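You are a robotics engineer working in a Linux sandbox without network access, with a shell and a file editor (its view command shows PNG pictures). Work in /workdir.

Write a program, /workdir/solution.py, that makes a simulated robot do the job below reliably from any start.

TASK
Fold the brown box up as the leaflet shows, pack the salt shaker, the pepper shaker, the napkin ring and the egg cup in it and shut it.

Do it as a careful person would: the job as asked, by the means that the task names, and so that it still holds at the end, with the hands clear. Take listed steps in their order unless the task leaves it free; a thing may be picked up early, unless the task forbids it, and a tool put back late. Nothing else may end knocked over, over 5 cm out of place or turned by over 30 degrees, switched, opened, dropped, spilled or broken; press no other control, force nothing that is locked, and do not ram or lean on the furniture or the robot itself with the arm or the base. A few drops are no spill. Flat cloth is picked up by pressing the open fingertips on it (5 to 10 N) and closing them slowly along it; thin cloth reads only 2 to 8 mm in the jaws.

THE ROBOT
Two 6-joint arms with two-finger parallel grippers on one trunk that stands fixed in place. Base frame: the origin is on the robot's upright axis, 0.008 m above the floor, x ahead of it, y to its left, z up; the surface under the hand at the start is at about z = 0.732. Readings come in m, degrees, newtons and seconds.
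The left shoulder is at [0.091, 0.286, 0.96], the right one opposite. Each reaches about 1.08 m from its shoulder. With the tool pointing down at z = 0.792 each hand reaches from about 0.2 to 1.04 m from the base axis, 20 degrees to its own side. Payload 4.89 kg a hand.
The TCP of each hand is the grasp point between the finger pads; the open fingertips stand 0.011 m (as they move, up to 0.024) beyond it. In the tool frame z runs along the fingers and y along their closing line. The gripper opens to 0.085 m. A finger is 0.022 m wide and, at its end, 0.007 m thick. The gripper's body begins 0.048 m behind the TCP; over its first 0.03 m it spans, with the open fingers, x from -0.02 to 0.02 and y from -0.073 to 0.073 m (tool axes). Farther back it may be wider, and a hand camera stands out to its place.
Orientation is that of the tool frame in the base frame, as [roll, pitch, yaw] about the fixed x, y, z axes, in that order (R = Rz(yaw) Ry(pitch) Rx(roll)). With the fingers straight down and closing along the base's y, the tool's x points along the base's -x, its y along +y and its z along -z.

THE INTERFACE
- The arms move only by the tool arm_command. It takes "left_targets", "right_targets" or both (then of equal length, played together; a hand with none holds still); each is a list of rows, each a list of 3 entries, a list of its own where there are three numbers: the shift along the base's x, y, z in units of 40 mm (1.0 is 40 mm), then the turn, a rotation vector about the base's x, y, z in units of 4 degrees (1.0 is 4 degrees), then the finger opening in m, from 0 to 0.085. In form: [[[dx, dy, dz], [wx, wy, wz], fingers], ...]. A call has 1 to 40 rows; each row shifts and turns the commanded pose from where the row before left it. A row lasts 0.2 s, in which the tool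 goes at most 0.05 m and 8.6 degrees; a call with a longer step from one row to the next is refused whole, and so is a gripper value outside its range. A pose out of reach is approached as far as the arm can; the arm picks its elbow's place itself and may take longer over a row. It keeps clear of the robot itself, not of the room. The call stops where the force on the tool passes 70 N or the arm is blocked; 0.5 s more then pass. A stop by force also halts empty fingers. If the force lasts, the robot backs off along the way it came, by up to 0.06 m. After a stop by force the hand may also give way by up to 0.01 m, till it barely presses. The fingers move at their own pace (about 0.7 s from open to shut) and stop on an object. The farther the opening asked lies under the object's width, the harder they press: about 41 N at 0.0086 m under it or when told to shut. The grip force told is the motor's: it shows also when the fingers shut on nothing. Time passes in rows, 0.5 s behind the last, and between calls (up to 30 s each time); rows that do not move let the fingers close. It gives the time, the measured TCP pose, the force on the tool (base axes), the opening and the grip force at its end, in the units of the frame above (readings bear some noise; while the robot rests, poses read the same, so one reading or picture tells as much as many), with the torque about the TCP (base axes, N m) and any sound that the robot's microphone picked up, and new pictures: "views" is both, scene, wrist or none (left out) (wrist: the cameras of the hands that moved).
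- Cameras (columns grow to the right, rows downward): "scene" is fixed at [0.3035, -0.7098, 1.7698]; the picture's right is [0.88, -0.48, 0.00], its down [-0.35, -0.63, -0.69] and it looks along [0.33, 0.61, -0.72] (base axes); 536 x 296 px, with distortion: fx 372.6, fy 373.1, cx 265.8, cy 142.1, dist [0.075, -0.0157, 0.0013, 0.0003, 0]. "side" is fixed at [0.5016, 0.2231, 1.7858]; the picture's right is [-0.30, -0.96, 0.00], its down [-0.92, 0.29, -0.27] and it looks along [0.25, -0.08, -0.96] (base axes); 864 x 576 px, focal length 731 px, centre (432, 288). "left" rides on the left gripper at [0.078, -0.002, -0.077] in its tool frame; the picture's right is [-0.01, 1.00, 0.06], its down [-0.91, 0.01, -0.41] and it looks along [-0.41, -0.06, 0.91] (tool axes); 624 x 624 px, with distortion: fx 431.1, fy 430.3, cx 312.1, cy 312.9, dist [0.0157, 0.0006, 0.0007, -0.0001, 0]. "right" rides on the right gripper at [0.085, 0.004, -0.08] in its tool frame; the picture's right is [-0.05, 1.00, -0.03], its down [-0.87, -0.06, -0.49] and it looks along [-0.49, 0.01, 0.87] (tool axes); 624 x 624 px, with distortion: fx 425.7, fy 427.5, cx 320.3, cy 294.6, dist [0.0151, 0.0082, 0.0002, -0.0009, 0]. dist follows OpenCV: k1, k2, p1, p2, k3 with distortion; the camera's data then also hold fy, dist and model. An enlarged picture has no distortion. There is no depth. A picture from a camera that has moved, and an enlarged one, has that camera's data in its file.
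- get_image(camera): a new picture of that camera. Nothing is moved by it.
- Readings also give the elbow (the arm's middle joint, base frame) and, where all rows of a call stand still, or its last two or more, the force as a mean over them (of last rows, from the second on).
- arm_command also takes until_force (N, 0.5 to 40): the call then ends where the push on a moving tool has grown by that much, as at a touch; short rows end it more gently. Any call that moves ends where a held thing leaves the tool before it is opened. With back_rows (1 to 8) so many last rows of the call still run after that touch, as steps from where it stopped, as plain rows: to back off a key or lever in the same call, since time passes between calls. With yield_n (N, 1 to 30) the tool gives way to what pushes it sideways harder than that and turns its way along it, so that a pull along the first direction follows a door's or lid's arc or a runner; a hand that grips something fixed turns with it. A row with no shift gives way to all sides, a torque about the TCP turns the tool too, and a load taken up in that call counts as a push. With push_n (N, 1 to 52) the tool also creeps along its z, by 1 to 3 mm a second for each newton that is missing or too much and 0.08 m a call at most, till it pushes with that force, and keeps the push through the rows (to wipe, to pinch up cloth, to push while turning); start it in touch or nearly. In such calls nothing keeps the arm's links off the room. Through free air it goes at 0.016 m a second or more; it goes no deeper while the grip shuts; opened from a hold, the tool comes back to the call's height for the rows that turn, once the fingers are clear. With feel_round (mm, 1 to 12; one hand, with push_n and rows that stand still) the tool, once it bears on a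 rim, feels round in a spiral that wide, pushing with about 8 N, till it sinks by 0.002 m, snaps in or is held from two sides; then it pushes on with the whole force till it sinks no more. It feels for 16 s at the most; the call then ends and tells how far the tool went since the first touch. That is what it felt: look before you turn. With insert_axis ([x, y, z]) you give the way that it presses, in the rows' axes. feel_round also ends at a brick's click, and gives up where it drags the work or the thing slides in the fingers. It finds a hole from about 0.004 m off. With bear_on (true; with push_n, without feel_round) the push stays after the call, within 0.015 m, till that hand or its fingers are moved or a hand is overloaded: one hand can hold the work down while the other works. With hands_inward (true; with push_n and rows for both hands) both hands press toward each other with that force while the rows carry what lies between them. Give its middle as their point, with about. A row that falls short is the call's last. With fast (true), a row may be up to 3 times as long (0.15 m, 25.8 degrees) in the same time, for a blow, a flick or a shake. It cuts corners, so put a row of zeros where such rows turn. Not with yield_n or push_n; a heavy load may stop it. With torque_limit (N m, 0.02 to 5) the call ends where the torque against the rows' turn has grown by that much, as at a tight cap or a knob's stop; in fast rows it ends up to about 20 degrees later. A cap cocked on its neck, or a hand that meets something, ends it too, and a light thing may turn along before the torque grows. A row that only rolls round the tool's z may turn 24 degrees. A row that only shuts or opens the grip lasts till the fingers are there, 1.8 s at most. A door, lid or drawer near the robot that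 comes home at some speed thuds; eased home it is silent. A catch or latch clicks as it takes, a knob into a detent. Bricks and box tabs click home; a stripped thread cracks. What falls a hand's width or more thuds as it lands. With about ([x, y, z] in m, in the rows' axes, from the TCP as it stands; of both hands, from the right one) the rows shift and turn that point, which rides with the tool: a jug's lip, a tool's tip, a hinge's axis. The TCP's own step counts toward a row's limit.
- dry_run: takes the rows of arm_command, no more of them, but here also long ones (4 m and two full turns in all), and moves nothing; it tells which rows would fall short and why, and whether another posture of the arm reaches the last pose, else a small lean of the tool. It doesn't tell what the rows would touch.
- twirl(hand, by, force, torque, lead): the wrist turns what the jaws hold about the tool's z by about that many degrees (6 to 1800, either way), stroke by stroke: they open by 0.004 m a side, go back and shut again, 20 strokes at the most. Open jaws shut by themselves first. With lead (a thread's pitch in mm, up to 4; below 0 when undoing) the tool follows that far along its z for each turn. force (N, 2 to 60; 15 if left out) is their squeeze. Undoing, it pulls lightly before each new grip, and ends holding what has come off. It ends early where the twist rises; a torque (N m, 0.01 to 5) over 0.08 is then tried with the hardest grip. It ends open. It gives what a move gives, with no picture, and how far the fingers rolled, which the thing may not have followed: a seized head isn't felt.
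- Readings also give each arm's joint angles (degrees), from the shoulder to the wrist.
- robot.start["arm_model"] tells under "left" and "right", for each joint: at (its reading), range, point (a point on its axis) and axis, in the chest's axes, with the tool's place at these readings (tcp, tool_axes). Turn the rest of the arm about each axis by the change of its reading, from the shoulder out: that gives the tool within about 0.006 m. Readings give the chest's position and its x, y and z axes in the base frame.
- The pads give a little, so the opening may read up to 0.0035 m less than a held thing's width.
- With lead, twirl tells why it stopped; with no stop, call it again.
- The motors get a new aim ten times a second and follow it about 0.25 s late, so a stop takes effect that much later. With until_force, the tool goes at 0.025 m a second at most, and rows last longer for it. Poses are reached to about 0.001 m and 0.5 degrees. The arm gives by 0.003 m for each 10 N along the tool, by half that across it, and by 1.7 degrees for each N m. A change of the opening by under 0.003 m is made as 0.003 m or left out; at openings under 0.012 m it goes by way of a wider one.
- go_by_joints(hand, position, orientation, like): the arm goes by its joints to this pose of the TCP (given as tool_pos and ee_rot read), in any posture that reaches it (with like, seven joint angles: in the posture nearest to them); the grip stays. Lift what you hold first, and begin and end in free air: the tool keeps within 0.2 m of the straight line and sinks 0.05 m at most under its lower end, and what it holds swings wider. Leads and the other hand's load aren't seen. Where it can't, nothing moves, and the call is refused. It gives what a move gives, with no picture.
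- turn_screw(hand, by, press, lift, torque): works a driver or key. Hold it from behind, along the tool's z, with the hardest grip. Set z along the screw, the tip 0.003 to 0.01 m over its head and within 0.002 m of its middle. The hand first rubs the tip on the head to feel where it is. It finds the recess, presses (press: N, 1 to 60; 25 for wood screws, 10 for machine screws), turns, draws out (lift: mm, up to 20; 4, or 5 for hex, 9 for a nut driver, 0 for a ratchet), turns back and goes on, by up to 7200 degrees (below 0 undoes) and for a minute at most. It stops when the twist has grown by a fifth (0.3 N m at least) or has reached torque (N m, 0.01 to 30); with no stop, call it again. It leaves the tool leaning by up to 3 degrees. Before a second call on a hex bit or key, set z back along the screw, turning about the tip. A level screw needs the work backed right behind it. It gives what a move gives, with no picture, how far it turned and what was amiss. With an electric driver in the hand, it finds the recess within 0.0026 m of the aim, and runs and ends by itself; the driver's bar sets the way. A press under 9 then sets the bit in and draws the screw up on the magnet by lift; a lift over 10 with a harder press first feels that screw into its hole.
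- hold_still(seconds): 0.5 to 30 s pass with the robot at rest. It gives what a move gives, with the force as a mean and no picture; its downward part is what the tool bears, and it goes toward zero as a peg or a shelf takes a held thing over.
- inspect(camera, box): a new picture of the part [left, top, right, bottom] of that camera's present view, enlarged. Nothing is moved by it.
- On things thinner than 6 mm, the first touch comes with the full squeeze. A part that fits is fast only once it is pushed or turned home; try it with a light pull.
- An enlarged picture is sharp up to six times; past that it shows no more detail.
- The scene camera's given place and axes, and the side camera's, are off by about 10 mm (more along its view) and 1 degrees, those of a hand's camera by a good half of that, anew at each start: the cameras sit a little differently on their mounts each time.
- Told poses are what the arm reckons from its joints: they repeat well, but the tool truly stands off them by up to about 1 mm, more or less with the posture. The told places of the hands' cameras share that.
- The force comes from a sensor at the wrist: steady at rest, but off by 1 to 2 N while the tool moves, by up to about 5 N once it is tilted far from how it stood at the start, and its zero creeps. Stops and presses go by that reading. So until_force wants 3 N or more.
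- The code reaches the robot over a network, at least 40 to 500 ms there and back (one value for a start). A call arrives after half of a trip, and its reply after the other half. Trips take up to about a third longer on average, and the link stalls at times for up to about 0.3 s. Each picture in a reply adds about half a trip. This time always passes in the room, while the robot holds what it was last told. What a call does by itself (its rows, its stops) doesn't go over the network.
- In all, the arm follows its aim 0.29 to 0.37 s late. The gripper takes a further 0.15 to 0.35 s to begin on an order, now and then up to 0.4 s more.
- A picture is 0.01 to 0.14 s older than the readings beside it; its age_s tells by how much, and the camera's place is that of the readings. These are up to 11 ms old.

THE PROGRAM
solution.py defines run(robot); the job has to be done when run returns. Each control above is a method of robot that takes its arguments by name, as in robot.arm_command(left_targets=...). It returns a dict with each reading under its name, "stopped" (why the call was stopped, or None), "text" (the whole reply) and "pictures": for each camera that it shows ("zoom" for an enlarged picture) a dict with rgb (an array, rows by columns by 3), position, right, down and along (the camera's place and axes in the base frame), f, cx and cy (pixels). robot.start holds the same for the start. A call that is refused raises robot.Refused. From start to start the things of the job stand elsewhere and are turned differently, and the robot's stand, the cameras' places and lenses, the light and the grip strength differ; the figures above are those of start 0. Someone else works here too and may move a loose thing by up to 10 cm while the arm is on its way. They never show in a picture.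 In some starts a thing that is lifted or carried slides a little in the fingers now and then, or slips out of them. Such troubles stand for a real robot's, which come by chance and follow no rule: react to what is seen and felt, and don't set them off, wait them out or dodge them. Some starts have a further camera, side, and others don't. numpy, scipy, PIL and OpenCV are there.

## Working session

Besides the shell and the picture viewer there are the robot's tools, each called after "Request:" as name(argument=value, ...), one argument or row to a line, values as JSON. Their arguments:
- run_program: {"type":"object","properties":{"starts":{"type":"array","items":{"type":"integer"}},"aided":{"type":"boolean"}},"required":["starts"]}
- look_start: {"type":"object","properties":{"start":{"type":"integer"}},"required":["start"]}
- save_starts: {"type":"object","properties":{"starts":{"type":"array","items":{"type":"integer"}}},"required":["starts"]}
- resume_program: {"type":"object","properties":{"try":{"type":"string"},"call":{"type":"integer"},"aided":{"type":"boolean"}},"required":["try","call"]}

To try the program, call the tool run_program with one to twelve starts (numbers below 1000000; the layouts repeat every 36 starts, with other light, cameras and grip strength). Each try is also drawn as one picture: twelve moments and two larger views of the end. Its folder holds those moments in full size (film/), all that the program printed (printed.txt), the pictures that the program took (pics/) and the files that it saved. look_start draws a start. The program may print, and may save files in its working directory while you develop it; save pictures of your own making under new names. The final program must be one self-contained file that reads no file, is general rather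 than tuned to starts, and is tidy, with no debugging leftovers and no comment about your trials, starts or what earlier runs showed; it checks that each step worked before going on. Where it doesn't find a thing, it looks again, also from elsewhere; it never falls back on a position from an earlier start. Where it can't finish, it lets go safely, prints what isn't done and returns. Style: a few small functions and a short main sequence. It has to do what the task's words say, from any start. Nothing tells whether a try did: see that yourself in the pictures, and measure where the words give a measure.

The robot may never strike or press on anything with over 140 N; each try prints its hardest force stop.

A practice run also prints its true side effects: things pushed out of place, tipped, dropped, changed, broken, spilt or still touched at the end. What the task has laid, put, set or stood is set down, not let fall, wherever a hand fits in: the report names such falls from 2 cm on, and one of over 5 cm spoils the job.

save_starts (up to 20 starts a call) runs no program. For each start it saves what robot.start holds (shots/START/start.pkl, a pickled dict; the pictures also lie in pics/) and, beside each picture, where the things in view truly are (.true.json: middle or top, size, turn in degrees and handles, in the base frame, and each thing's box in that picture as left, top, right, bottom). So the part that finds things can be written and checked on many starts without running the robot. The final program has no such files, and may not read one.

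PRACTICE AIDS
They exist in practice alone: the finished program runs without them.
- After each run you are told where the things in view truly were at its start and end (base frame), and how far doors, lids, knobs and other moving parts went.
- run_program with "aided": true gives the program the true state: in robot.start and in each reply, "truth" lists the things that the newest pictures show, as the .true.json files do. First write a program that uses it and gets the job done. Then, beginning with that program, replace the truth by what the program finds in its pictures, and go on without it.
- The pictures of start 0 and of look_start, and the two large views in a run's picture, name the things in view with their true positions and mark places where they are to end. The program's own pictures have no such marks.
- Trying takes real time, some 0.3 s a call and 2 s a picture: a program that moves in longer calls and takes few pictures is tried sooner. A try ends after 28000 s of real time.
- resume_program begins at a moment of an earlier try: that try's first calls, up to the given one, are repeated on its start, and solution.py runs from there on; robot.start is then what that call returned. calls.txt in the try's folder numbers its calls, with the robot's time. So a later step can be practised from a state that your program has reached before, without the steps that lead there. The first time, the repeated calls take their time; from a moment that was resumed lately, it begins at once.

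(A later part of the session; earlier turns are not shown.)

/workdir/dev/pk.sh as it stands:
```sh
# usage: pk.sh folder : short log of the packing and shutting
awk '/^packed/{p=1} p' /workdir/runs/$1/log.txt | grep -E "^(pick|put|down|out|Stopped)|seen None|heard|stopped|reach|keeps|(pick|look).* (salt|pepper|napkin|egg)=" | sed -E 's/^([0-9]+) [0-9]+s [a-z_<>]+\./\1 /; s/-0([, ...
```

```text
truly, at the start (base frame, m): brown box middle [0.674, 0.189, 0.735], turned 142.0 degrees; salt shaker middle [0.802, 0.468, 0.753], turned -133.0 degrees; brown box inside top [0.673, 0.188, 0.736], turned 142.0 degrees; pepper shaker middle [0.596, 0.425, 0.753], turned 32.0 degrees; napkin ring middle [0.733, 0.443, 0.746], turned 51.0 degrees; egg cup middle [0.904, 0.419, 0.751], turned 176.0 degrees; brown box lid middle [0.537, 0.015, 0.735], turned to 0.0 degrees (shut 90.0, open 0.0); brown box left lid wing middle [0.619, -0.054, 0.735], turned to 0.0 degrees (shut 90.0, open 0.0); brown box back wall middle [0.604, 0.1, 0.735], turned to -0.0 degrees (shut 90.0, open 0.0); brown box lid flap middle [0.473, -0.066, 0.735], turned to 0.0 degrees (shut 90.0, open 0.0); brown box right lid wing middle [0.45, 0.079, 0.735], turned to 0.0 degrees (shut 90.0, open 0.0); brown box left back ear middle [0.697, 0.028, 0.735], turned to 0.0 degrees (shut 90.0, open 0.0); brown box right back ear middle [0.511, 0.174, 0.735], turned to 0.0 degrees (shut 90.0, open 0.0); brown box left side middle [0.767, 0.116, 0.735], turned to 0.0 degrees (shut 90.0, open 0.0); brown box right front ear middle [0.651, 0.351, 0.735], turned to -0.0 degrees (shut 90.0, open 0.0); brown box right side middle [0.581, 0.262, 0.735], turned to 0.0 degrees (shut 90.0, open 0.0)
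truly, at the end (base frame, m): brown box middle [0.575, -0.001, 0.735], turned 87.0 degrees; salt shaker middle [0.599, 0.032, 0.756], turned -133.0 degrees; brown box inside top [0.573, -0.001, 0.736], turned 87.0 degrees; pepper shaker middle [0.598, -0.036, 0.756], turned 32.0 degrees; napkin ring middle [0.536, -0.033, 0.749], turned 161.0 degrees; egg cup middle [0.538, 0.039, 0.754], turned 176.0 degrees; brown box left lid wing middle [0.566, -0.085, 0.765], turned to 97.1 degrees (shut 90.0, open 0.0); brown box right lid wing middle [0.576, 0.084, 0.765], turned to 95.7 degrees (shut 90.0, open 0.0); brown box left side middle [0.57, -0.092, 0.761], turned to 89.5 degrees (shut 90.0, open 0.0); brown box right side middle [0.581, 0.091, 0.761], turned to 90.2 degrees (shut 90.0, open 0.0); brown box right back ear middle [0.495, 0.066, 0.761], turned to 89.5 degrees (shut 90.0, open 0.0); brown box lid middle [0.568, 0.0, 0.786], turned to 93.6 degrees (shut 90.0, open 0.0); brown box left back ear middle [0.488, -0.058, 0.761], turned to 89.7 degrees (shut 90.0, open 0.0); brown box left front ear middle [0.655, -0.068, 0.761], turned to 89.6 degrees (shut 90.0, open 0.0); brown box wall top middle [0.658, -0.006, 0.788], turned to 78.8 degrees (shut 90.0, open 0.0); brown box back wall middle [0.488, 0.005, 0.761], turned to 87.7 degrees (shut 90.0, open 0.0)
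truly, parts that move: brown box lid turns from 90 (shut) to 0 (open) degrees: 0 at the start, -1.9 to 93.6 on the way, 93.6 at the end; brown box left lid wing turns from 90 (shut) to 0 (open) degrees: 0 at the start, 0 to 163.9 on the way, 97.1 at the end; brown box back wall turns from 90 (shut) to 0 (open) degrees: -0 at the start, -1.4 to 90.5 on the way, 87.7 at the end; brown box lid flap turns from 90 (shut) to 0 (open) degrees: 0 at the start, 0 to 100.8 on the way, 86.2 at the end; brown box right lid wing turns from 90 (shut) to 0 (open) degrees: 0 at the start, 0 to 160.7 on the way, 95.7 at the end; brown box left back ear turns from 90 (shut) to 0 (open) degrees: 0 at the start, -40.7 to 146.7 on the way, 89.7 at the end; brown box right back ear turns from 90 (shut) to 0 (open) degrees: 0 at the start, -27.9 to 147.9 on the way, 89.5 at the end; brown box left side turns from 90 (shut) to 0 (open) degrees: 0 at the start, 0 to 149.8 on the way, 89.5 at the end

start 161: the program ran to its end; ended at 893 s after 396 calls; force stops 0; side effects: none; picture: runs/044_start161/film.png
truly, at the start (base frame, m): brown box middle [0.782, 0.082, 0.737], turned 167.0 degrees; salt shaker middle [0.833, 0.382, 0.756], turned 46.0 degrees; brown box inside top [0.781, 0.081, 0.739], turned 167.0 degrees; pepper shaker middle [0.581, 0.359, 0.756], turned -33.0 degrees; napkin ring middle [0.654, 0.308, 0.749], turned 157.0 degrees; egg cup middle [0.825, 0.492, 0.756], turned 13.0 degrees; brown box right back ear middle [0.641, 0.0, 0.737], turned to 0.0 degrees (shut 90.0, open 0.0); brown box right lid wing middle [0.625, -0.111, 0.737], turned to 0.0 degrees (shut 90.0, open 0.0); brown box right side middle [0.667, 0.11, 0.737], turned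 to 0.0 degrees (shut 90.0, open 0.0); brown box back wall middle [0.755, -0.028, 0.737], turned to -0.0 degrees (shut 90.0, open 0.0); brown box lid middle [0.73, -0.133, 0.737], turned to 0.0 degrees (shut 90.0, open 0.0); brown box right front ear middle [0.693, 0.219, 0.737], turned to -0.0 degrees (shut 90.0, open 0.0); brown box lid flap middle [0.706, -0.233, 0.737], turned to 0.0 degrees (shut 90.0, open 0.0); brown box front wall middle [0.808, 0.193, 0.737], turned to -0.0 degrees (shut 90.0, open 0.0); brown box left back ear middle [0.87, -0.054, 0.737], turned to 0.0 degrees (shut 90.0, open 0.0); brown box left lid wing middle [0.834, -0.161, 0.737], turned to 0.0 degrees (shut 90.0, open 0.0)
truly, at the end (base frame, m): brown box middle [0.57, 0.002, 0.737], turned 87.0 degrees; salt shaker middle [0.589, -0.031, 0.759], turned 86.0 degrees; pepper shaker middle [0.593, 0.036, 0.759], turned 6.0 degrees; napkin ring middle [0.534, 0.039, 0.752], turned -174.0 degrees; egg cup middle [0.528, -0.03, 0.759], turned 113.0 degrees; brown box left lid wing middle [0.561, -0.083, 0.768], turned to 96.5 degrees (shut 90.0, open 0.0); brown box left side middle [0.565, -0.09, 0.764], turned to 89.5 degrees (shut 90.0, open 0.0); brown box right lid wing middle [0.57, 0.087, 0.768], turned to 96.4 degrees (shut 90.0, open 0.0); brown box right side middle [0.574, 0.093, 0.764], turned to 90.1 degrees (shut 90.0, open 0.0); brown box lid middle [0.563, 0.002, 0.788], turned to 93.7 degrees (shut 90.0, open 0.0); brown box left back ear middle [0.483, -0.056, 0.764], turned to 89.7 degrees (shut 90.0, open 0.0); brown box left front ear middle [0.649, -0.065, 0.764], turned to 89.6 degrees (shut 90.0, open 0.0); brown box wall top middle [0.653, -0.003, 0.791],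 turned to 78.7 degrees (shut 90.0, open 0.0); brown box back wall middle [0.482, 0.006, 0.764], turned to 87.7 degrees (shut 90.0, open 0.0); brown box right front ear middle [0.656, 0.059, 0.764], turned to 89.6 degrees (shut 90.0, open 0.0); brown box lid flap middle [0.645, -0.002, 0.764], turned to 86.1 degrees (shut 90.0, open 0.0)
truly, parts that move: brown box right back ear turns from 90 (shut) to 0 (open) degrees: 0 at the start, -27.9 to 147.1 on the way, 89.5 at the end; brown box right lid wing turns from 90 (shut) to 0 (open) degrees: 0 at the start, 0 to 161.8 on the way, 96.4 at the end; brown box right side turns from 90 (shut) to 0 (open) degrees: 0 at the start, 0 to 146.8 on the way, 90.1 at the end; brown box back wall turns from 90 (shut) to 0 (open) degrees: -0 at the start, -0.7 to 90.5 on the way, 87.7 at the end; brown box lid turns from 90 (shut) to 0 (open) degrees: 0 at the start, -1.9 to 93.7 on the way, 93.7 at the end; brown box right front ear turns from 90 (shut) to 0 (open) degrees: -0 at the start, -27.9 to 143 on the way, 89.6 at the end; brown box lid flap turns from 90 (shut) to 0 (open) degrees: 0 at the start, 0 to 102 on the way, 86.1 at the end; brown box front wall turns from 90 (shut) to 0 (open) degrees: -0 at the start, -0 to 90.5 on the way, 89.6 at the end

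start 164: the program ran to its end; ended at 904 s after 421 calls; force stops 0; side effects: none; picture: runs/044_start164/film.png
truly, at the start (base frame, m): brown box middle [0.629, 0.131, 0.748], turned 138.0 degrees; salt shaker middle [0.827, 0.282, 0.767], turned 37.0 degrees; brown box inside top [0.628, 0.13, 0.75], turned 138.0 degrees; pepper shaker middle [0.688, 0.423, 0.767], turned -17.0 degrees; napkin ring middle [0.924, 0.38, 0.76], turned -115.0 degrees; egg cup middle [0.919, 0.297, 0.767], turned -86.0 degrees; brown box back wall middle [0.553, 0.047, 0.748], turned to -0.0 degrees (shut 90.0, open 0.0); brown box left back ear middle [0.641, -0.031, 0.748], turned to 0.0 degrees (shut 90.0, open 0.0); brown box lid middle [0.48, -0.033, 0.748], turned to 0.0 degrees (shut 90.0, open 0.0); brown box left lid wing middle [0.558, -0.108, 0.748], turned to 0.0 degrees (shut 90.0, open 0.0); brown box right back ear middle [0.466, 0.127, 0.748], turned to 0.0 degrees (shut 90.0, open 0.0); brown box right side middle [0.541, 0.21, 0.748], turned to 0.0 degrees (shut 90.0, open 0.0); brown box left side middle [0.716, 0.052, 0.748], turned to 0.0 degrees (shut 90.0, open 0.0); brown box right lid wing middle [0.398, 0.036, 0.748], turned to 0.0 degrees (shut 90.0, open 0.0); brown box right front ear middle [0.616, 0.294, 0.748], turned to -0.0 degrees (shut 90.0, open 0.0); brown box lid flap middle [0.411, -0.11, 0.748], turned to 0.0 degrees (shut 90.0, open 0.0)
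truly, at the end (base frame, m): brown box middle [0.571, 0.009, 0.748], turned 87.0 degrees; salt shaker middle [0.59, -0.026, 0.77], turned 76.0 degrees; brown box inside top [0.569, 0.009, 0.75], turned 87.0 degrees; pepper shaker middle [0.591, 0.04, 0.77], turned 80.0 degrees; napkin ring middle [0.532, 0.048, 0.763], turned -76.0 degrees; egg cup middle [0.529, -0.024, 0.77], turned -83.0 degrees; brown box left lid wing middle [0.563, -0.075, 0.78], turned to 96.0 degrees (shut 90.0, open 0.0); brown box right lid wing middle [0.572, 0.095, 0.78], turned to 95.5 degrees (shut 90.0, open 0.0); brown box left side middle [0.566, -0.082, 0.775], turned to 89.3 degrees (shut 90.0, open 0.0); brown box right side middle [0.576, 0.101, 0.775], turned to 90.1 degrees (shut 90.0, open 0.0); brown box lid middle [0.564, 0.01, 0.801], turned to 92.6 degrees (shut 90.0, open 0.0); brown box right back ear middle [0.491, 0.076, 0.775], turned to 89.5 degrees (shut 90.0, open 0.0); brown box left back ear middle [0.485, -0.049, 0.775], turned to 89.7 degrees (shut 90.0, open 0.0); brown box left front ear middle [0.651, -0.057, 0.775], turned to 89.6 degrees (shut 90.0, open 0.0); brown box wall top middle [0.654, 0.005, 0.802], turned to 79.2 degrees (shut 90.0, open 0.0); brown box back wall middle [0.483, 0.014, 0.775], turned to 87.6 degrees (shut 90.0, open 0.0)
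truly, parts that move: brown box back wall turns from 90 (shut) to 0 (open) degrees: -0 at the start, -1.3 to 90.5 on the way, 87.6 at the end; brown box left back ear turns from 90 (shut) to 0 (open) degrees: 0 at the start, -39.2 to 146.4 on the way, 89.7 at the end; brown box lid turns from 90 (shut) to 0 (open) degrees: 0 at the start, -1.5 to 92.6 on the way, 92.6 at the end; brown box left lid wing turns from 90 (shut) to 0 (open) degrees: 0 at the start, 0 to 161.5 on the way, 96 at the end; brown box right back ear turns from 90 (shut) to 0 (open) degrees: 0 at the start, -42.2 to 148.4 on the way, 89.5 at the end; brown box right side turns from 90 (shut) to 0 (open) degrees: 0 at the start, 0 to 150.2 on the way, 90.1 at the end; brown box left side turns from 90 (shut) to 0 (open) degrees: 0 at the start, 0 to 149.4 on the way, 89.3 at the end; brown box right lid wing turns from 90 (shut) to 0 (open) degrees: 0 at the start, 0 to 160.4 on the way, 95.5 at the end

start 168: the program ran to its end; ended at 785 s after 386 calls; force stops 0; side effects: none; picture: runs/044_start168/film.png
truly, at the start (base frame, m): brown box middle [0.683, 0.053, 0.739], turned 128.0 degrees; salt shaker middle [0.946, 0.293, 0.757], turned -71.0 degrees; brown box inside top [0.682, 0.052, 0.741], turned 128.0 degrees; pepper shaker middle [0.71, 0.431, 0.757], turned 94.0 degrees; napkin ring middle [0.863, 0.3, 0.753], turned 5.0 degrees; egg cup middle [0.911, 0.167, 0.756], turned 109.0 degrees; brown box back wall middle [0.594, -0.017, 0.739], turned to -0.0 degrees (shut 90.0, open 0.0); brown box lid middle [0.51, -0.084, 0.739], turned to 0.0 degrees (shut 90.0, open 0.0); brown box left lid wing middle [0.574, -0.17, 0.739], turned to 0.0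 degrees (shut 90.0, open 0.0); brown box left back ear middle [0.668, -0.109, 0.739], turned to 0.0 degrees (shut 90.0, open 0.0); brown box right lid wing middle [0.44, -0.002, 0.739], turned to 0.0 degrees (shut 90.0, open 0.0); brown box right back ear middle [0.522, 0.076, 0.739], turned to 0.0 degrees (shut 90.0, open 0.0); brown box lid flap middle [0.429, -0.148, 0.739], turned to 0.0 degrees (shut 90.0, open 0.0); brown box left side middle [0.757, -0.039, 0.739], turned to 0.0 degrees (shut 90.0, open 0.0); brown box right side middle [0.61, 0.146, 0.739], turned to 0.0 degrees (shut 90.0, open 0.0); brown box front wall middle [0.772, 0.124, 0.739], turned to -0.0 degrees (shut 90.0, open 0.0)
truly, at the end (base frame, m): brown box middle [0.57, 0.006, 0.739], turned 87.0 degrees; salt shaker middle [0.589, -0.031, 0.76], turned -65.0 degrees; brown box inside top [0.569, 0.006, 0.741], turned 87.0 degrees; pepper shaker middle [0.592, 0.039, 0.76], turned 80.0 degrees; napkin ring middle [0.525, -0.032, 0.756], turned 34.0 degrees; egg cup middle [0.531, 0.042, 0.759], turned 109.0 degrees; brown box left lid wing middle [0.562, -0.079, 0.77], turned to 95.7 degrees (shut 90.0, open 0.0); brown box right lid wing middle [0.57, 0.09, 0.77], turned to 96.9 degrees (shut 90.0, open 0.0); brown box left side middle [0.566, -0.086, 0.766], turned to 89.4 degrees (shut 90.0, open 0.0); brown box right side middle [0.575, 0.097, 0.766], turned to 90.0 degrees (shut 90.0, open 0.0); brown box right back ear middle [0.49, 0.072, 0.766], turned to 89.5 degrees (shut 90.0, open 0.0); brown box lid middle [0.563, 0.006, 0.791], turned to 93.1 degrees (shut 90.0, open 0.0); brown box left back ear middle [0.484, -0.053, 0.766], turned to 89.7 degrees (shut 90.0, open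 0.0); brown box back wall middle [0.483, 0.01, 0.766], turned to 87.7 degrees (shut 90.0, open 0.0); brown box left front ear middle [0.65, -0.061, 0.766], turned to 89.6 degrees (shut 90.0, open 0.0); brown box wall top middle [0.654, 0.001, 0.793], turned to 78.7 degrees (shut 90.0, open 0.0)
truly, parts that move: brown box back wall turns from 90 (shut) to 0 (open) degrees: -0 at the start, -1.1 to 90.5 on the way, 87.7 at the end; brown box lid turns from 90 (shut) to 0 (open) degrees: 0 at the start, -1.7 to 93.1 on the way, 93.1 at the end; brown box left lid wing turns from 90 (shut) to 0 (open) degrees: 0 at the start, 0 to 161.4 on the way, 95.7 at the end; brown box left back ear turns from 90 (shut) to 0 (open) degrees: 0 at the start, -36.6 to 146.7 on the way, 89.7 at the end; brown box right lid wing turns from 90 (shut) to 0 (open) degrees: 0 at the start, 0 to 162.9 on the way, 96.9 at the end; brown box right back ear turns from 90 (shut) to 0 (open) degrees: 0 at the start, -32.4 to 146.1 on the way, 89.5 at the end; brown box lid flap turns from 90 (shut) to 0 (open) degrees: 0 at the start, 0 to 101.9 on the way, 86.7 at the end; brown box left side turns from 90 (shut) to 0 (open) degrees: 0 at the start, 0 to 148.8 on the way, 89.4 at the end

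start 169: the program ran to its end; ended at 920 s after 399 calls; force stops 0; side effects: none; picture: runs/044_start169/film.png
truly, at the start (base frame, m): brown box middle [0.584, 0.183, 0.744], turned 177.0 degrees; salt shaker middle [0.762, 0.367, 0.761], turned -75.0 degrees; brown box inside top [0.583, 0.181, 0.746], turned 177.0 degrees; pepper shaker middle [0.711, 0.455, 0.761], turned -18.0 degrees; napkin ring middle [0.611, 0.504, 0.758], turned 100.0 degrees; egg cup middle [0.792, 0.431, 0.761], turned -175.0 degrees; brown box back wall middle [0.577, 0.07, 0.744], turned to -0.0 degrees (shut 90.0, open 0.0); brown box right back ear middle [0.459, 0.077, 0.744], turned to 0.0 degrees (shut 90.0, open 0.0); brown box lid middle [0.571, -0.038, 0.744], turned to 0.0 degrees (shut 90.0, open 0.0); brown box left back ear middle [0.695, 0.064, 0.744], turned to 0.0 degrees (shut 90.0, open 0.0); brown box right lid wing middle [0.463, -0.035, 0.744], turned to 0.0 degrees (shut 90.0, open 0.0); brown box right side middle [0.466, 0.189, 0.744], turned to 0.0 degrees (shut 90.0, open 0.0); brown box left lid wing middle [0.678, -0.048, 0.744], turned to 0.0 degrees (shut 90.0, open 0.0); brown box left side middle [0.702, 0.176, 0.744], turned to 0.0 degrees (shut 90.0, open 0.0); brown box lid flap middle [0.565, -0.141, 0.744], turned to 0.0 degrees (shut 90.0, open 0.0); brown box right front ear middle [0.472, 0.302, 0.744], turned to -0.0 degrees (shut 90.0, open 0.0)
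truly, at the end (base frame, m): brown box middle [0.567, 0.008, 0.744], turned 87.0 degrees; salt shaker middle [0.588, -0.027, 0.764], turned -61.0 degrees; brown box inside top [0.566, 0.008, 0.746], turned 87.0 degrees; pepper shaker middle [0.592, 0.042, 0.764], turned 22.0 degrees; napkin ring middle [0.521, -0.028, 0.761], turned -150.0 degrees; egg cup middle [0.53, 0.044, 0.764], turned -179.0 degrees; brown box left lid wing middle [0.559, -0.076, 0.776], turned to 96.8 degrees (shut 90.0, open 0.0); brown box right lid wing middle [0.568, 0.093, 0.776], turned to 96.6 degrees (shut 90.0, open 0.0); brown box left side middle [0.563, -0.083, 0.771], turned to 89.4 degrees (shut 90.0, open 0.0); brown box right side middle [0.572, 0.1, 0.771], turned to 90.4 degrees (shut 90.0, open 0.0); brown box lid middle [0.56, 0.009, 0.796], turned to 93.1 degrees (shut 90.0, open 0.0); brown box right back ear middle [0.487, 0.074, 0.771], turned to 89.5 degrees (shut 90.0, open 0.0); brown box left back ear middle [0.481, -0.05, 0.771], turned to 89.7 degrees (shut 90.0, open 0.0); brown box left front ear middle [0.648, -0.058, 0.771], turned to 89.6 degrees (shut 90.0, open 0.0); brown box back wall middle [0.48, 0.013, 0.771], turned to 87.7 degrees (shut 90.0, open 0.0); brown box wall top middle [0.651, 0.004, 0.798], turned to 78.9 degrees (shut 90.0, open 0.0)
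truly, parts that move: brown box back wall turns from 90 (shut) to 0 (open) degrees: -0 at the start, -0.9 to 90.5 on the way, 87.7 at the end; brown box right back ear turns from 90 (shut) to 0 (open) degrees: 0 at the start, -35.4 to 145.9 on the way, 89.5 at the end; brown box lid turns from 90 (shut) to 0 (open) degrees: 0 at the start, -1.2 to 93.1 on the way, 93.1 at the end; brown box left back ear turns from 90 (shut) to 0 (open) degrees: 0 at the start, -33.1 to 146.2 on the way, 89.7 at the end; brown box right lid wing turns from 90 (shut) to 0 (open) degrees: 0 at the start, 0 to 162.1 on the way, 96.6 at the end; brown box right side turns from 90 (shut) to 0 (open) degrees: 0 at the start, 0 to 148.5 on the way, 90.4 at the end; brown box left lid wing turns from 90 (shut) to 0 (open) degrees: 0 at the start, 0 to 163.2 on the way, 96.8 at the end; brown box left side turns from 90 (shut) to 0 (open) degrees: 0 at the start, 0 to 148 on the way, 89.4 at the end

start 171: the program ran to its end; ended at 882 s after 386 calls; force stops 0; side effects: none; picture: runs/044_start171/film.png
truly, at the start (base frame, m): brown box middle [0.699, 0.036, 0.742], turned 107.0 degrees; salt shaker middle [0.775, 0.515, 0.762], turned -61.0 degrees; brown box inside top [0.697, 0.035, 0.744], turned 107.0 degrees; pepper shaker middle [0.686, 0.347, 0.762], turned -118.0 degrees; napkin ring middle [0.915, 0.405, 0.756], turned 62.0 degrees; egg cup middle [0.705, 0.401, 0.759], turned 90.0 degrees; brown box back wall middle [0.59, 0.003, 0.742], turned to -0.0 degrees (shut 90.0, open 0.0); brown box lid middle [0.487, -0.029, 0.742], turned to 0.0 degrees (shut 90.0, open 0.0); brown box left back ear middle [0.625, -0.11, 0.742], turned to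 0.0 degrees (shut 90.0, open 0.0); brown box left lid wing middle [0.515, -0.133, 0.742], turned to 0.0 degrees (shut 90.0, open 0.0); brown box right lid wing middle [0.452, 0.073, 0.742], turned to 0.0 degrees (shut 90.0, open 0.0); brown box right back ear middle [0.557, 0.116, 0.742], turned to 0.0 degrees (shut 90.0, open 0.0); brown box lid flap middle [0.388, -0.059, 0.742], turned to 0.0 degrees (shut 90.0, open 0.0); brown box left side middle [0.733, -0.077, 0.742], turned to 0.0 degrees (shut 90.0, open 0.0); brown box right side middle [0.664, 0.149, 0.742], turned to 0.0 degrees (shut 90.0, open 0.0); brown box front wall middle [0.807, 0.069, 0.742], turned to -0.0 degrees (shut 90.0, open 0.0)
truly, at the end (base frame, m): brown box middle [0.563, 0.003, 0.742], turned 87.0 degrees; salt shaker middle [0.527, 0.041, 0.765], turned -33.0 degrees; brown box inside top [0.562, 0.003, 0.744], turned 87.0 degrees; pepper shaker middle [0.581, -0.033, 0.765], turned -118.0 degrees; napkin ring middle [0.587, 0.037, 0.759], turned 11.0 degrees; egg cup middle [0.523, -0.029, 0.762], turned 82.0 degrees; brown box left lid wing middle [0.555, -0.082, 0.774], turned to 95.2 degrees (shut 90.0, open 0.0); brown box right lid wing middle [0.565, 0.088, 0.774], turned to 95.7 degrees (shut 90.0, open 0.0); brown box left side middle [0.558, -0.089, 0.769], turned to 89.4 degrees (shut 90.0, open 0.0); brown box right side middle [0.569, 0.094, 0.769], turned to 90.1 degrees (shut 90.0, open 0.0); brown box right back ear middle [0.484, 0.07, 0.769], turned to 89.5 degrees (shut 90.0, open 0.0); brown box lid middle [0.556, 0.004, 0.795], turned to 92.8 degrees (shut 90.0, open 0.0); brown box left back ear middle [0.476, -0.054, 0.769], turned to 89.6 degrees (shut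 90.0, open 0.0); brown box back wall middle [0.476, 0.008, 0.769], turned to 87.7 degrees (shut 90.0, open 0.0); brown box left front ear middle [0.643, -0.064, 0.769], turned to 89.6 degrees (shut 90.0, open 0.0); brown box wall top middle [0.647, -0.002, 0.796], turned to 82.4 degrees (shut 90.0, open 0.0)
truly, parts that move: brown box back wall turns from 90 (shut) to 0 (open) degrees: -0 at the start, -1.3 to 90.5 on the way, 87.7 at the end; brown box lid turns from 90 (shut) to 0 (open) degrees: 0 at the start, -1.9 to 92.8 on the way, 92.8 at the end; brown box left back ear turns from 90 (shut) to 0 (open) degrees: 0 at the start, -40.5 to 146.6 on the way, 89.6 at the end; brown box left lid wing turns from 90 (shut) to 0 (open) degrees: 0 at the start, 0 to 160.4 on the way, 95.2 at the end; brown box right lid wing turns from 90 (shut) to 0 (open) degrees: 0 at the start, 0 to 160.9 on the way, 95.7 at the end; brown box right back ear turns from 90 (shut) to 0 (open) degrees: 0 at the start, -42.5 to 147.5 on the way, 89.5 at the end; brown box lid flap turns from 90 (shut) to 0 (open) degrees: 0 at the start, 0 to 101 on the way, 87 at the end; brown box left side turns from 90 (shut) to 0 (open) degrees: 0 at the start, 0 to 149.7 on the way, 89.4 at the end

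start 173: the program ran to its end; ended at 1054 s after 427 calls; force stops 0; side effects: none; picture: runs/044_start173/film.png
truly, at the start (base frame, m): brown box middle [0.674, 0.077, 0.743], turned -179.0 degrees; salt shaker middle [0.823, 0.391, 0.762], turned 136.0 degrees; brown box inside top [0.674, 0.075, 0.745], turned -179.0 degrees; pepper shaker middle [0.772, 0.442, 0.762], turned -54.0 degrees; napkin ring middle [0.609, 0.422, 0.755], turned -105.0 degrees; egg cup middle [0.6, 0.314, 0.76], turned 66.0 degrees; brown box right back ear middle [0.558, -0.037, 0.743], turned to 0.0 degrees (shut 90.0, open 0.0); brown box right lid wing middle [0.57, -0.149, 0.743], turned to 0.0 degrees (shut 90.0, open 0.0); brown box right side middle [0.556, 0.075, 0.743], turned to 0.0 degrees (shut 90.0, open 0.0); brown box back wall middle [0.676, -0.037, 0.743], turned to -0.0 degrees (shut 90.0, open 0.0); brown box lid middle [0.677, -0.145, 0.743], turned to 0.0 degrees (shut 90.0, open 0.0); brown box right front ear middle [0.555, 0.188, 0.743], turned to -0.0 degrees (shut 90.0, open 0.0); brown box left back ear middle [0.794, -0.034, 0.743], turned to 0.0 degrees (shut 90.0, open 0.0); brown box lid flap middle [0.678, -0.248, 0.743], turned to 0.0 degrees (shut 90.0, open 0.0); brown box left lid wing middle [0.785, -0.147, 0.743], turned to 0.0 degrees (shut 90.0, open 0.0); brown box front wall middle [0.673, 0.19, 0.743], turned to -0.0 degrees (shut 90.0, open 0.0)
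truly, at the end (base frame, m): brown box middle [0.566, -0.002, 0.743], turned 87.0 degrees; salt shaker middle [0.586, -0.036, 0.765], turned 177.0 degrees; brown box inside top [0.564, -0.002, 0.745], turned 87.0 degrees; pepper shaker middle [0.529, 0.034, 0.765], turned -40.0 degrees; napkin ring middle [0.593, 0.036, 0.764], turned -50.0 degrees; egg cup middle [0.525, -0.035, 0.763], turned 103.0 degrees; brown box left lid wing middle [0.557, -0.086, 0.774], turned to 97.1 degrees (shut 90.0, open 0.0); brown box right lid wing middle [0.566, 0.083, 0.774], turned to 95.4 degrees (shut 90.0, open 0.0); brown box left side middle [0.561, -0.093, 0.77], turned to 89.4 degrees (shut 90.0, open 0.0); brown box right side middle [0.571, 0.09, 0.77], turned to 89.9 degrees (shut 90.0, open 0.0); brown box lid middle [0.559, -0.001, 0.795], turned to 93.2 degrees (shut 90.0, open 0.0); brown box right back ear middle [0.486, 0.065, 0.77], turned to 89.5 degrees (shut 90.0, open 0.0); brown box left back ear middle [0.479, -0.06, 0.77], turned to 89.6 degrees (shut 90.0, open 0.0); brown box left front ear middle [0.646, -0.068, 0.77], turned to 89.6 degrees (shut 90.0, open 0.0); brown box wall top middle [0.649, -0.006, 0.797], turned to 78.6 degrees (shut 90.0, open 0.0); brown box back wall middle [0.478, 0.003, 0.77], turned to 87.7 degrees (shut 90.0, open 0.0)
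truly, parts that move: brown box right back ear turns from 90 (shut) to 0 (open) degrees: 0 at the start, -27.9 to 146.5 on the way, 89.5 at the end; brown box right lid wing turns from 90 (shut) to 0 (open) degrees: 0 at the start, 0 to 159.8 on the way, 95.4 at the end; brown box right side turns from 90 (shut) to 0 (open) degrees: 0 at the start, 0 to 146.8 on the way, 89.9 at the end; brown box back wall turns from 90 (shut) to 0 (open) degrees: -0 at the start, -0.4 to 90.5 on the way, 87.7 at the end; brown box lid turns from 90 (shut) to 0 (open) degrees: 0 at the start, -1.7 to 93.2 on the way, 93.2 at the end; brown box right front ear turns from 90 (shut) to 0 (open) degrees: -0 at the start, -27.9 to 143.8 on the way, 89.6 at the end; brown box left back ear turns from 90 (shut) to 0 (open) degrees: 0 at the start, -40.3 to 146 on the way, 89.6 at the end; brown box lid flap turns from 90 (shut) to 0 (open) degrees: 0 at the start, 0 to 101.9 on the way, 86.6 at the end

start 177: the program ran to its end; ended at 849 s after 389 calls; force stops 0; side effects: none; picture: runs/044_start177/film.png
truly, at the start (base frame, m): brown box middle [0.663, -0.038, 0.735], turned 146.0 degrees; salt shaker middle [0.698, 0.286, 0.754], turned -14.0 degrees; brown box inside top [0.663, -0.04, 0.736], turned 146.0 degrees; pepper shaker middle [0.617, 0.36, 0.754], turned 43.0 degrees; napkin ring middle [0.811, 0.317, 0.747], turned -162.0 degrees; egg cup middle [0.775, 0.203, 0.754], turned 161.0 degrees; brown box left back ear middle [0.7, -0.197, 0.735], turned to 0.0 degrees (shut 90.0, open 0.0); brown box back wall middle [0.601, -0.133, 0.735], turned to -0.0 degrees (shut 90.0, open 0.0); brown box left side middle [0.762, -0.103, 0.735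], turned to 0.0 degrees (shut 90.0, open 0.0); brown box left lid wing middle [0.629, -0.285, 0.735], turned to 0.0 degrees (shut 90.0, open 0.0); brown box lid middle [0.541, -0.223, 0.735], turned to 0.0 degrees (shut 90.0, open 0.0); brown box right back ear middle [0.503, -0.067, 0.735], turned to 0.0 degrees (shut 90.0, open 0.0); brown box right side middle [0.565, 0.027, 0.735], turned to 0.0 degrees (shut 90.0, open 0.0); brown box left front ear middle [0.824, -0.009, 0.735], turned to -0.0 degrees (shut 90.0, open 0.0); brown box front wall middle [0.726, 0.056, 0.735], turned to -0.0 degrees (shut 90.0, open 0.0); brown box right lid wing middle [0.45, -0.166, 0.735], turned to 0.0 degrees (shut 90.0, open 0.0)
truly, at the end (base frame, m): brown box middle [0.573, -0.001, 0.735], turned 88.0 degrees; salt shaker middle [0.593, -0.038, 0.757], turned 27.0 degrees; brown box inside top [0.571, -0.001, 0.736], turned 88.0 degrees; pepper shaker middle [0.595, 0.033, 0.757], turned 73.0 degrees; napkin ring middle [0.53, -0.036, 0.75], turned -113.0 degrees; egg cup middle [0.532, 0.036, 0.757], turned 161.0 degrees; brown box left lid wing middle [0.565, -0.085, 0.765], turned to 97.0 degrees (shut 90.0, open 0.0); brown box left side middle [0.569, -0.093, 0.761], turned to 89.6 degrees (shut 90.0, open 0.0); brown box right lid wing middle [0.572, 0.084, 0.765], turned to 96.1 degrees (shut 90.0, open 0.0); brown box right side middle [0.577, 0.09, 0.761], turned to 90.1 degrees (shut 90.0, open 0.0); brown box lid middle [0.566, -0.001, 0.785], turned to 93.9 degrees (shut 90.0, open 0.0); brown box left back ear middle [0.487, -0.06, 0.762], turned to 89.6 degrees (shut 90.0, open 0.0); brown box right back ear middle [0.492, 0.064, 0.761], turned to 89.5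 degrees (shut 90.0, open 0.0); brown box left front ear middle [0.654, -0.067, 0.762], turned to 89.6 degrees (shut 90.0, open 0.0); brown box wall top middle [0.656, -0.005, 0.789], turned to 79.0 degrees (shut 90.0, open 0.0); brown box back wall middle [0.485, 0.003, 0.761], turned to 87.7 degrees (shut 90.0, open 0.0)
truly, parts that move: brown box left back ear turns from 90 (shut) to 0 (open) degrees: 0 at the start, -44.3 to 144.9 on the way, 89.6 at the end; brown box back wall turns from 90 (shut) to 0 (open) degrees: -0 at the start, -1.1 to 90.5 on the way, 87.7 at the end; brown box left side turns from 90 (shut) to 0 (open) degrees: 0 at the start, 0 to 150.7 on the way, 89.6 at the end; brown box left lid wing turns from 90 (shut) to 0 (open) degrees: 0 at the start, 0 to 163.5 on the way, 97 at the end; brown box lid turns from 90 (shut) to 0 (open) degrees: 0 at the start, -1.6 to 93.9 on the way, 93.9 at the end; brown box right back ear turns from 90 (shut) to 0 (open) degrees: 0 at the start, -39.1 to 145.7 on the way, 89.5 at the end; brown box right side turns from 90 (shut) to 0 (open) degrees: 0 at the start, 0 to 149.4 on the way, 90.1 at the end; brown box left front ear turns from 90 (shut) to 0 (open) degrees: -0 at the start, -44.4 to 144.3 on the way, 89.6 at the end

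start 178: the program ran to its end; ended at 1018 s after 448 calls; force stops 0; side effects: none; picture: runs/044_start178/film.png
truly, at the start (base frame, m): brown box middle [0.689, 0.221, 0.734], turned 113.0 degrees; salt shaker middle [0.801, 0.513, 0.752], turned -67.0 degrees; brown box inside top [0.688, 0.221, 0.735], turned 113.0 degrees; pepper shaker middle [0.727, 0.441, 0.752], turned 166.0 degrees; napkin ring middle [0.609, 0.491, 0.746], turned 155.0 degrees; egg cup middle [0.776, 0.599, 0.751], turned -155.0 degrees; brown box left lid wing middle [0.526, 0.033, 0.734], turned to 0.0 degrees (shut 90.0, open 0.0); brown box left back ear middle [0.633, 0.068, 0.734], turned to 0.0 degrees (shut 90.0, open 0.0); brown box lid middle [0.486, 0.133, 0.734], turned to 0.0 degrees (shut 90.0, open 0.0); brown box back wall middle [0.586, 0.176, 0.734], turned to -0.0 degrees (shut 90.0, open 0.0); brown box lid flap middle [0.392, 0.092, 0.734], turned to 0.0 degrees (shut 90.0, open 0.0); brown box left side middle [0.736, 0.113, 0.734], turned to 0.0 degrees (shut 90.0, open 0.0); brown box right lid wing middle [0.441, 0.231, 0.734], turned to 0.0 degrees (shut 90.0, open 0.0); brown box right back ear middle [0.539, 0.285, 0.734], turned to 0.0 degrees (shut 90.0, open 0.0); brown box right side middle [0.643, 0.33, 0.734], turned to 0.0 degrees (shut 90.0, open 0.0); brown box left front ear middle [0.84, 0.158, 0.734], turned to -0.0 degrees (shut 90.0, open 0.0)
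truly, at the end (base frame, m): brown box middle [0.576, 0.01, 0.734], turned 87.0 degrees; salt shaker middle [0.597, -0.025, 0.755], turned -29.0 degrees; brown box inside top [0.575, 0.01, 0.735], turned 87.0 degrees; pepper shaker middle [0.599, 0.049, 0.755], turned -165.0 degrees; napkin ring middle [0.532, -0.022, 0.749], turned 121.0 degrees; egg cup middle [0.539, 0.047, 0.754], turned -148.0 degrees; brown box left lid wing middle [0.568, -0.074, 0.765], turned to 95.6 degrees (shut 90.0, open 0.0); brown box right lid wing middle [0.577, 0.095, 0.765], turned to 97.0 degrees (shut 90.0, open 0.0); brown box left side middle [0.571, -0.081, 0.76], turned to 89.4 degrees (shut 90.0, open 0.0); brown box right side middle [0.581, 0.101, 0.76], turned to 90.1 degrees (shut 90.0, open 0.0); brown box lid middle [0.569, 0.011, 0.786], turned to 93.1 degrees (shut 90.0, open 0.0); brown box right back ear middle [0.496, 0.077, 0.76], turned to 89.5 degrees (shut 90.0, open 0.0); brown box left back ear middle [0.49, -0.048, 0.761], turned to 89.7 degrees (shut 90.0, open 0.0); brown box wall top middle [0.66, 0.006, 0.787], turned to 79.1 degrees (shut 90.0, open 0.0); brown box left front ear middle [0.656, -0.057, 0.761], turned to 89.6 degrees (shut 90.0, open 0.0); brown box back wall middle [0.489, 0.015, 0.76], turned to 87.7 degrees (shut 90.0, open 0.0)
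truly, parts that move: brown box left lid wing turns from 90 (shut) to 0 (open) degrees: 0 at the start, 0 to 161 on the way, 95.6 at the end; brown box left back ear turns from 90 (shut) to 0 (open) degrees: 0 at the start, -34.3 to 145.6 on the way, 89.7 at the end; brown box lid turns from 90 (shut) to 0 (open) degrees: 0 at the start, -1.6 to 93.1 on the way, 93.1 at the end; brown box back wall turns from 90 (shut) to 0 (open) degrees: -0 at the start, -1.7 to 90.5 on the way, 87.7 at the end; brown box lid flap turns from 90 (shut) to 0 (open) degrees: 0 at the start, 0 to 100.9 on the way, 86.7 at the end; brown box left side turns from 90 (shut) to 0 (open) degrees: 0 at the start, 0 to 148.3 on the way, 89.4 at the end; brown box right lid wing turns from 90 (shut) to 0 (open) degrees: 0 at the start, 0 to 163 on the way, 97 at the end; brown box right back ear turns from 90 (shut) to 0 (open) degrees: 0 at the start, -33.2 to 146.8 on the way, 89.5 at the end
```

```bash
cd /workdir; grep Stopped runs/044*/log.txt; for s in 164 173 178; do echo == $s; sh dev/pk.sh 044_start$s; done; for f in runs/04[34]_start*; do echo $f $(grep -c "heard" $f/log.txt) $(grep -o "heard[^;]*" $f/log.txt | cut -c1-40 | tr '\n' '|') $(grep ^out $f/log.txt | sed 's/np.float32//g'); done
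```

```text
== 164
pick salt shaker [825.5 280. 746.3] 180 0 15.0
put [ 22. -35. 3.2] (220, 0) 5.8
down [-0.5 -0.6 1. ]
pick pepper shaker [685. 419.2 746.3] 105 15 10.5
320 set_gap l 688,425,762.9 w44 F0,0,-3 pepper=689,423,770,-17,0 
put [-38. 35. 3.2] (140, 15) 5.8
324 put l 530,49,791.8 w20 pepper=533,49,770,41,0 stopped in row 15 (left hand): the held thing left the tool
down [ 1. 0.5 28. ]
pick pepper shaker [532.4 48.1 749.4] 180 0 2.1
352 set_gap l 537,49,765.0 w42 F0,0,-1 pepper=533,49,773,40,0 
put [22. 35. 3.2] (220, 0) 5.8
down [ 0.9 -0.6 -1.4]
pick napkin ring [920.4 378.4 746.2] 100 10 11.7
371 set_gap l 925,379,758.1 w44 F0,-1,-2 napkin=925,379,764,-115,0 
put [-38. 35. 3.2] (140, 10) 4.6
down [ 1. -0.2 -1.7]
pick egg cup [916.1 295.7 746.2] 170 0 10.7
390 set_gap l 919,297,768.9 w45 F0,1,-1 egg=920,298,768,-83,0 
put [-38. -35. 3.2] (170, 0) 6.0
down [-1.3 -0.7 1.3]
out [(0.0), (0.0)]
== 173
pick salt shaker [819.6 385.4 740.4] 180 0 15.0
308 set_gap l 823,393,756.3 w41 F0,0,-1 salt=823,393,763,136,0 
put [ 22. -35. 3.2] (220, 0) 5.8
down [0.1 2.2 0.5]
pick pepper shaker [771.2 437.5 740.4] 125 10 11.9
327 set_gap l 772,444,756.5 w40 F2,0,0 pepper=774,441,764,-56,0 
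put [-38. 35. 3.2] (140, 10) 5.9
down [ 0.7 -0.7 -3.6]
pick napkin ring [606.7 418.6 740.4] 180 0 15.0
346 set_gap l 608,423,751.9 w39 F0,-1,-1 napkin=609,422,757,-108,0 
put [22. 35. 3.2] (130, 0) 3.7
347 put l 606,386,830.1 w20 napkin=586,460,762,-140,90 stopped in row 7 (left hand): the held thing left the tool
pick napkin ring [597.6 470.9 740.5] 125 10 11.9
377 set_gap l 600,471,753.0 w41 F1,0,-1 napkin=600,472,762,34,90 
put [22. 35. 3.2] (40, 10) 5.5
down [0.6 0.9 3.8]
pick egg cup [599.5 311.7 740.5] 180 0 15.0
put [-38. -35. 3.2] (210, 0) 5.8
down [ 0. -1.9 0.1]
out [(0.0), (0.0)]
== 178
pick salt shaker [801.6 515.8 731.4] 180 0 15.0
put [ 22. -35. 3.2] (220, 0) 5.8
down [ 1.3 -0.9 0.5]
pick pepper shaker [722.4 437.3 731.4] 180 0 15.0
317 set_gap l 726,442,746.9 w42 F0,0,-1 pepper=727,442,755,166,0 
put [22. 35. 3.2] (220, 0) 5.8
318 put l 668,264,826.3 w20 F0,1,0 pepper=787,265,753,-113,94 heard: thud stopped in row 15 (left hand): the held thing left the tool
pick pepper shaker [786.6 263.3 731.6] 180 0 15.0
348 set_gap l 788,266,748.2 w49 F0,0,-1 pepper=787,268,754,-115,94 
put [22. 35. 3.2] (130, 0) 5.7
down [-1.1 2.2 0.4]
pick napkin ring [607.4 486.6 731.6] 180 0 15.0
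367 set_gap l 610,493,744.1 w46 napkin=609,493,748,155,0 
put [-38. 35. 3.2] (210, 0) 1.5
368 put l 548,121,823.4 w20 napkin=556,167,746,160,0 heard: thud stopped in row 25 (left hand): the held thing left the tool
pick napkin ring [556.4 167.5 731.6] 250 0 14.3
398 set_gap l 555,170,744.2 w46 napkin=554,168,749,160,0 
put [-38. -35. 3.2] (210, 0) 1.3
down [-0.1 0.9 -0.4]
pick egg cup [775.4 596.5 731.6] 130 20 9.5
417 set_gap l 774,601,753.1 w42 F0,1,-1 egg=778,598,755,-156,0 
put [-38. 35. 3.2] (140, 20) 5.9
down [-1. 0.3 -3.6]
out [(0.0), (0.0)]
runs/043_start0 1 heard: click, click | out [(0.0), (0.0)]
runs/043_start11 1 heard: click, click |
runs/043_start113 1 heard: click, click | out [(0.0), (0.0)]
runs/043_start115 1 heard: click, click | out [(0.0), (0.0)]
runs/043_start127 1 heard: click, click | out [(0.0), (0.0)]
runs/043_start138 1 heard: click, click | out [(0.0), (0.0)]
runs/043_start21 1 heard: click, click | out [(0.0), (0.0)]
runs/043_start22 1 heard: click, click | out [(0.0), (0.0)]
runs/043_start3 1 heard: click, click | out [(0.0), (0.0)]
runs/043_start8 1 heard: click, click | out [(0.0), (0.0)]
runs/044_start11 1 heard: click, click | out [(0.0), (0.0)]
runs/044_start150 1 heard: click, click | out [(0.0), (0.0)]
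runs/044_start158 1 heard: click, click | out [(0.0), (0.0)]
runs/044_start160 1 heard: click, click | out [(0.0), (0.0)]
runs/044_start161 1 heard: click, click | out [(0.0), (0.0)]
runs/044_start164 1 heard: click, click | out [(0.0), (0.0)]
runs/044_start168 1 heard: click, click | out [(0.0), (0.0)]
runs/044_start169 1 heard: click, click | out [(0.0), (0.0)]
runs/044_start171 1 heard: click, click | out [(0.0), (0.0)]
runs/044_start173 1 heard: click, click | out [(0.0), (0.0)]
runs/044_start177 1 heard: click, click | out [(0.0), (0.0)]
runs/044_start178 3 heard: click, click |heard: thud stopped in row 15 (left hand|heard: thud stopped in row 25 (left hand| out [(0.0), (0.0)]
```

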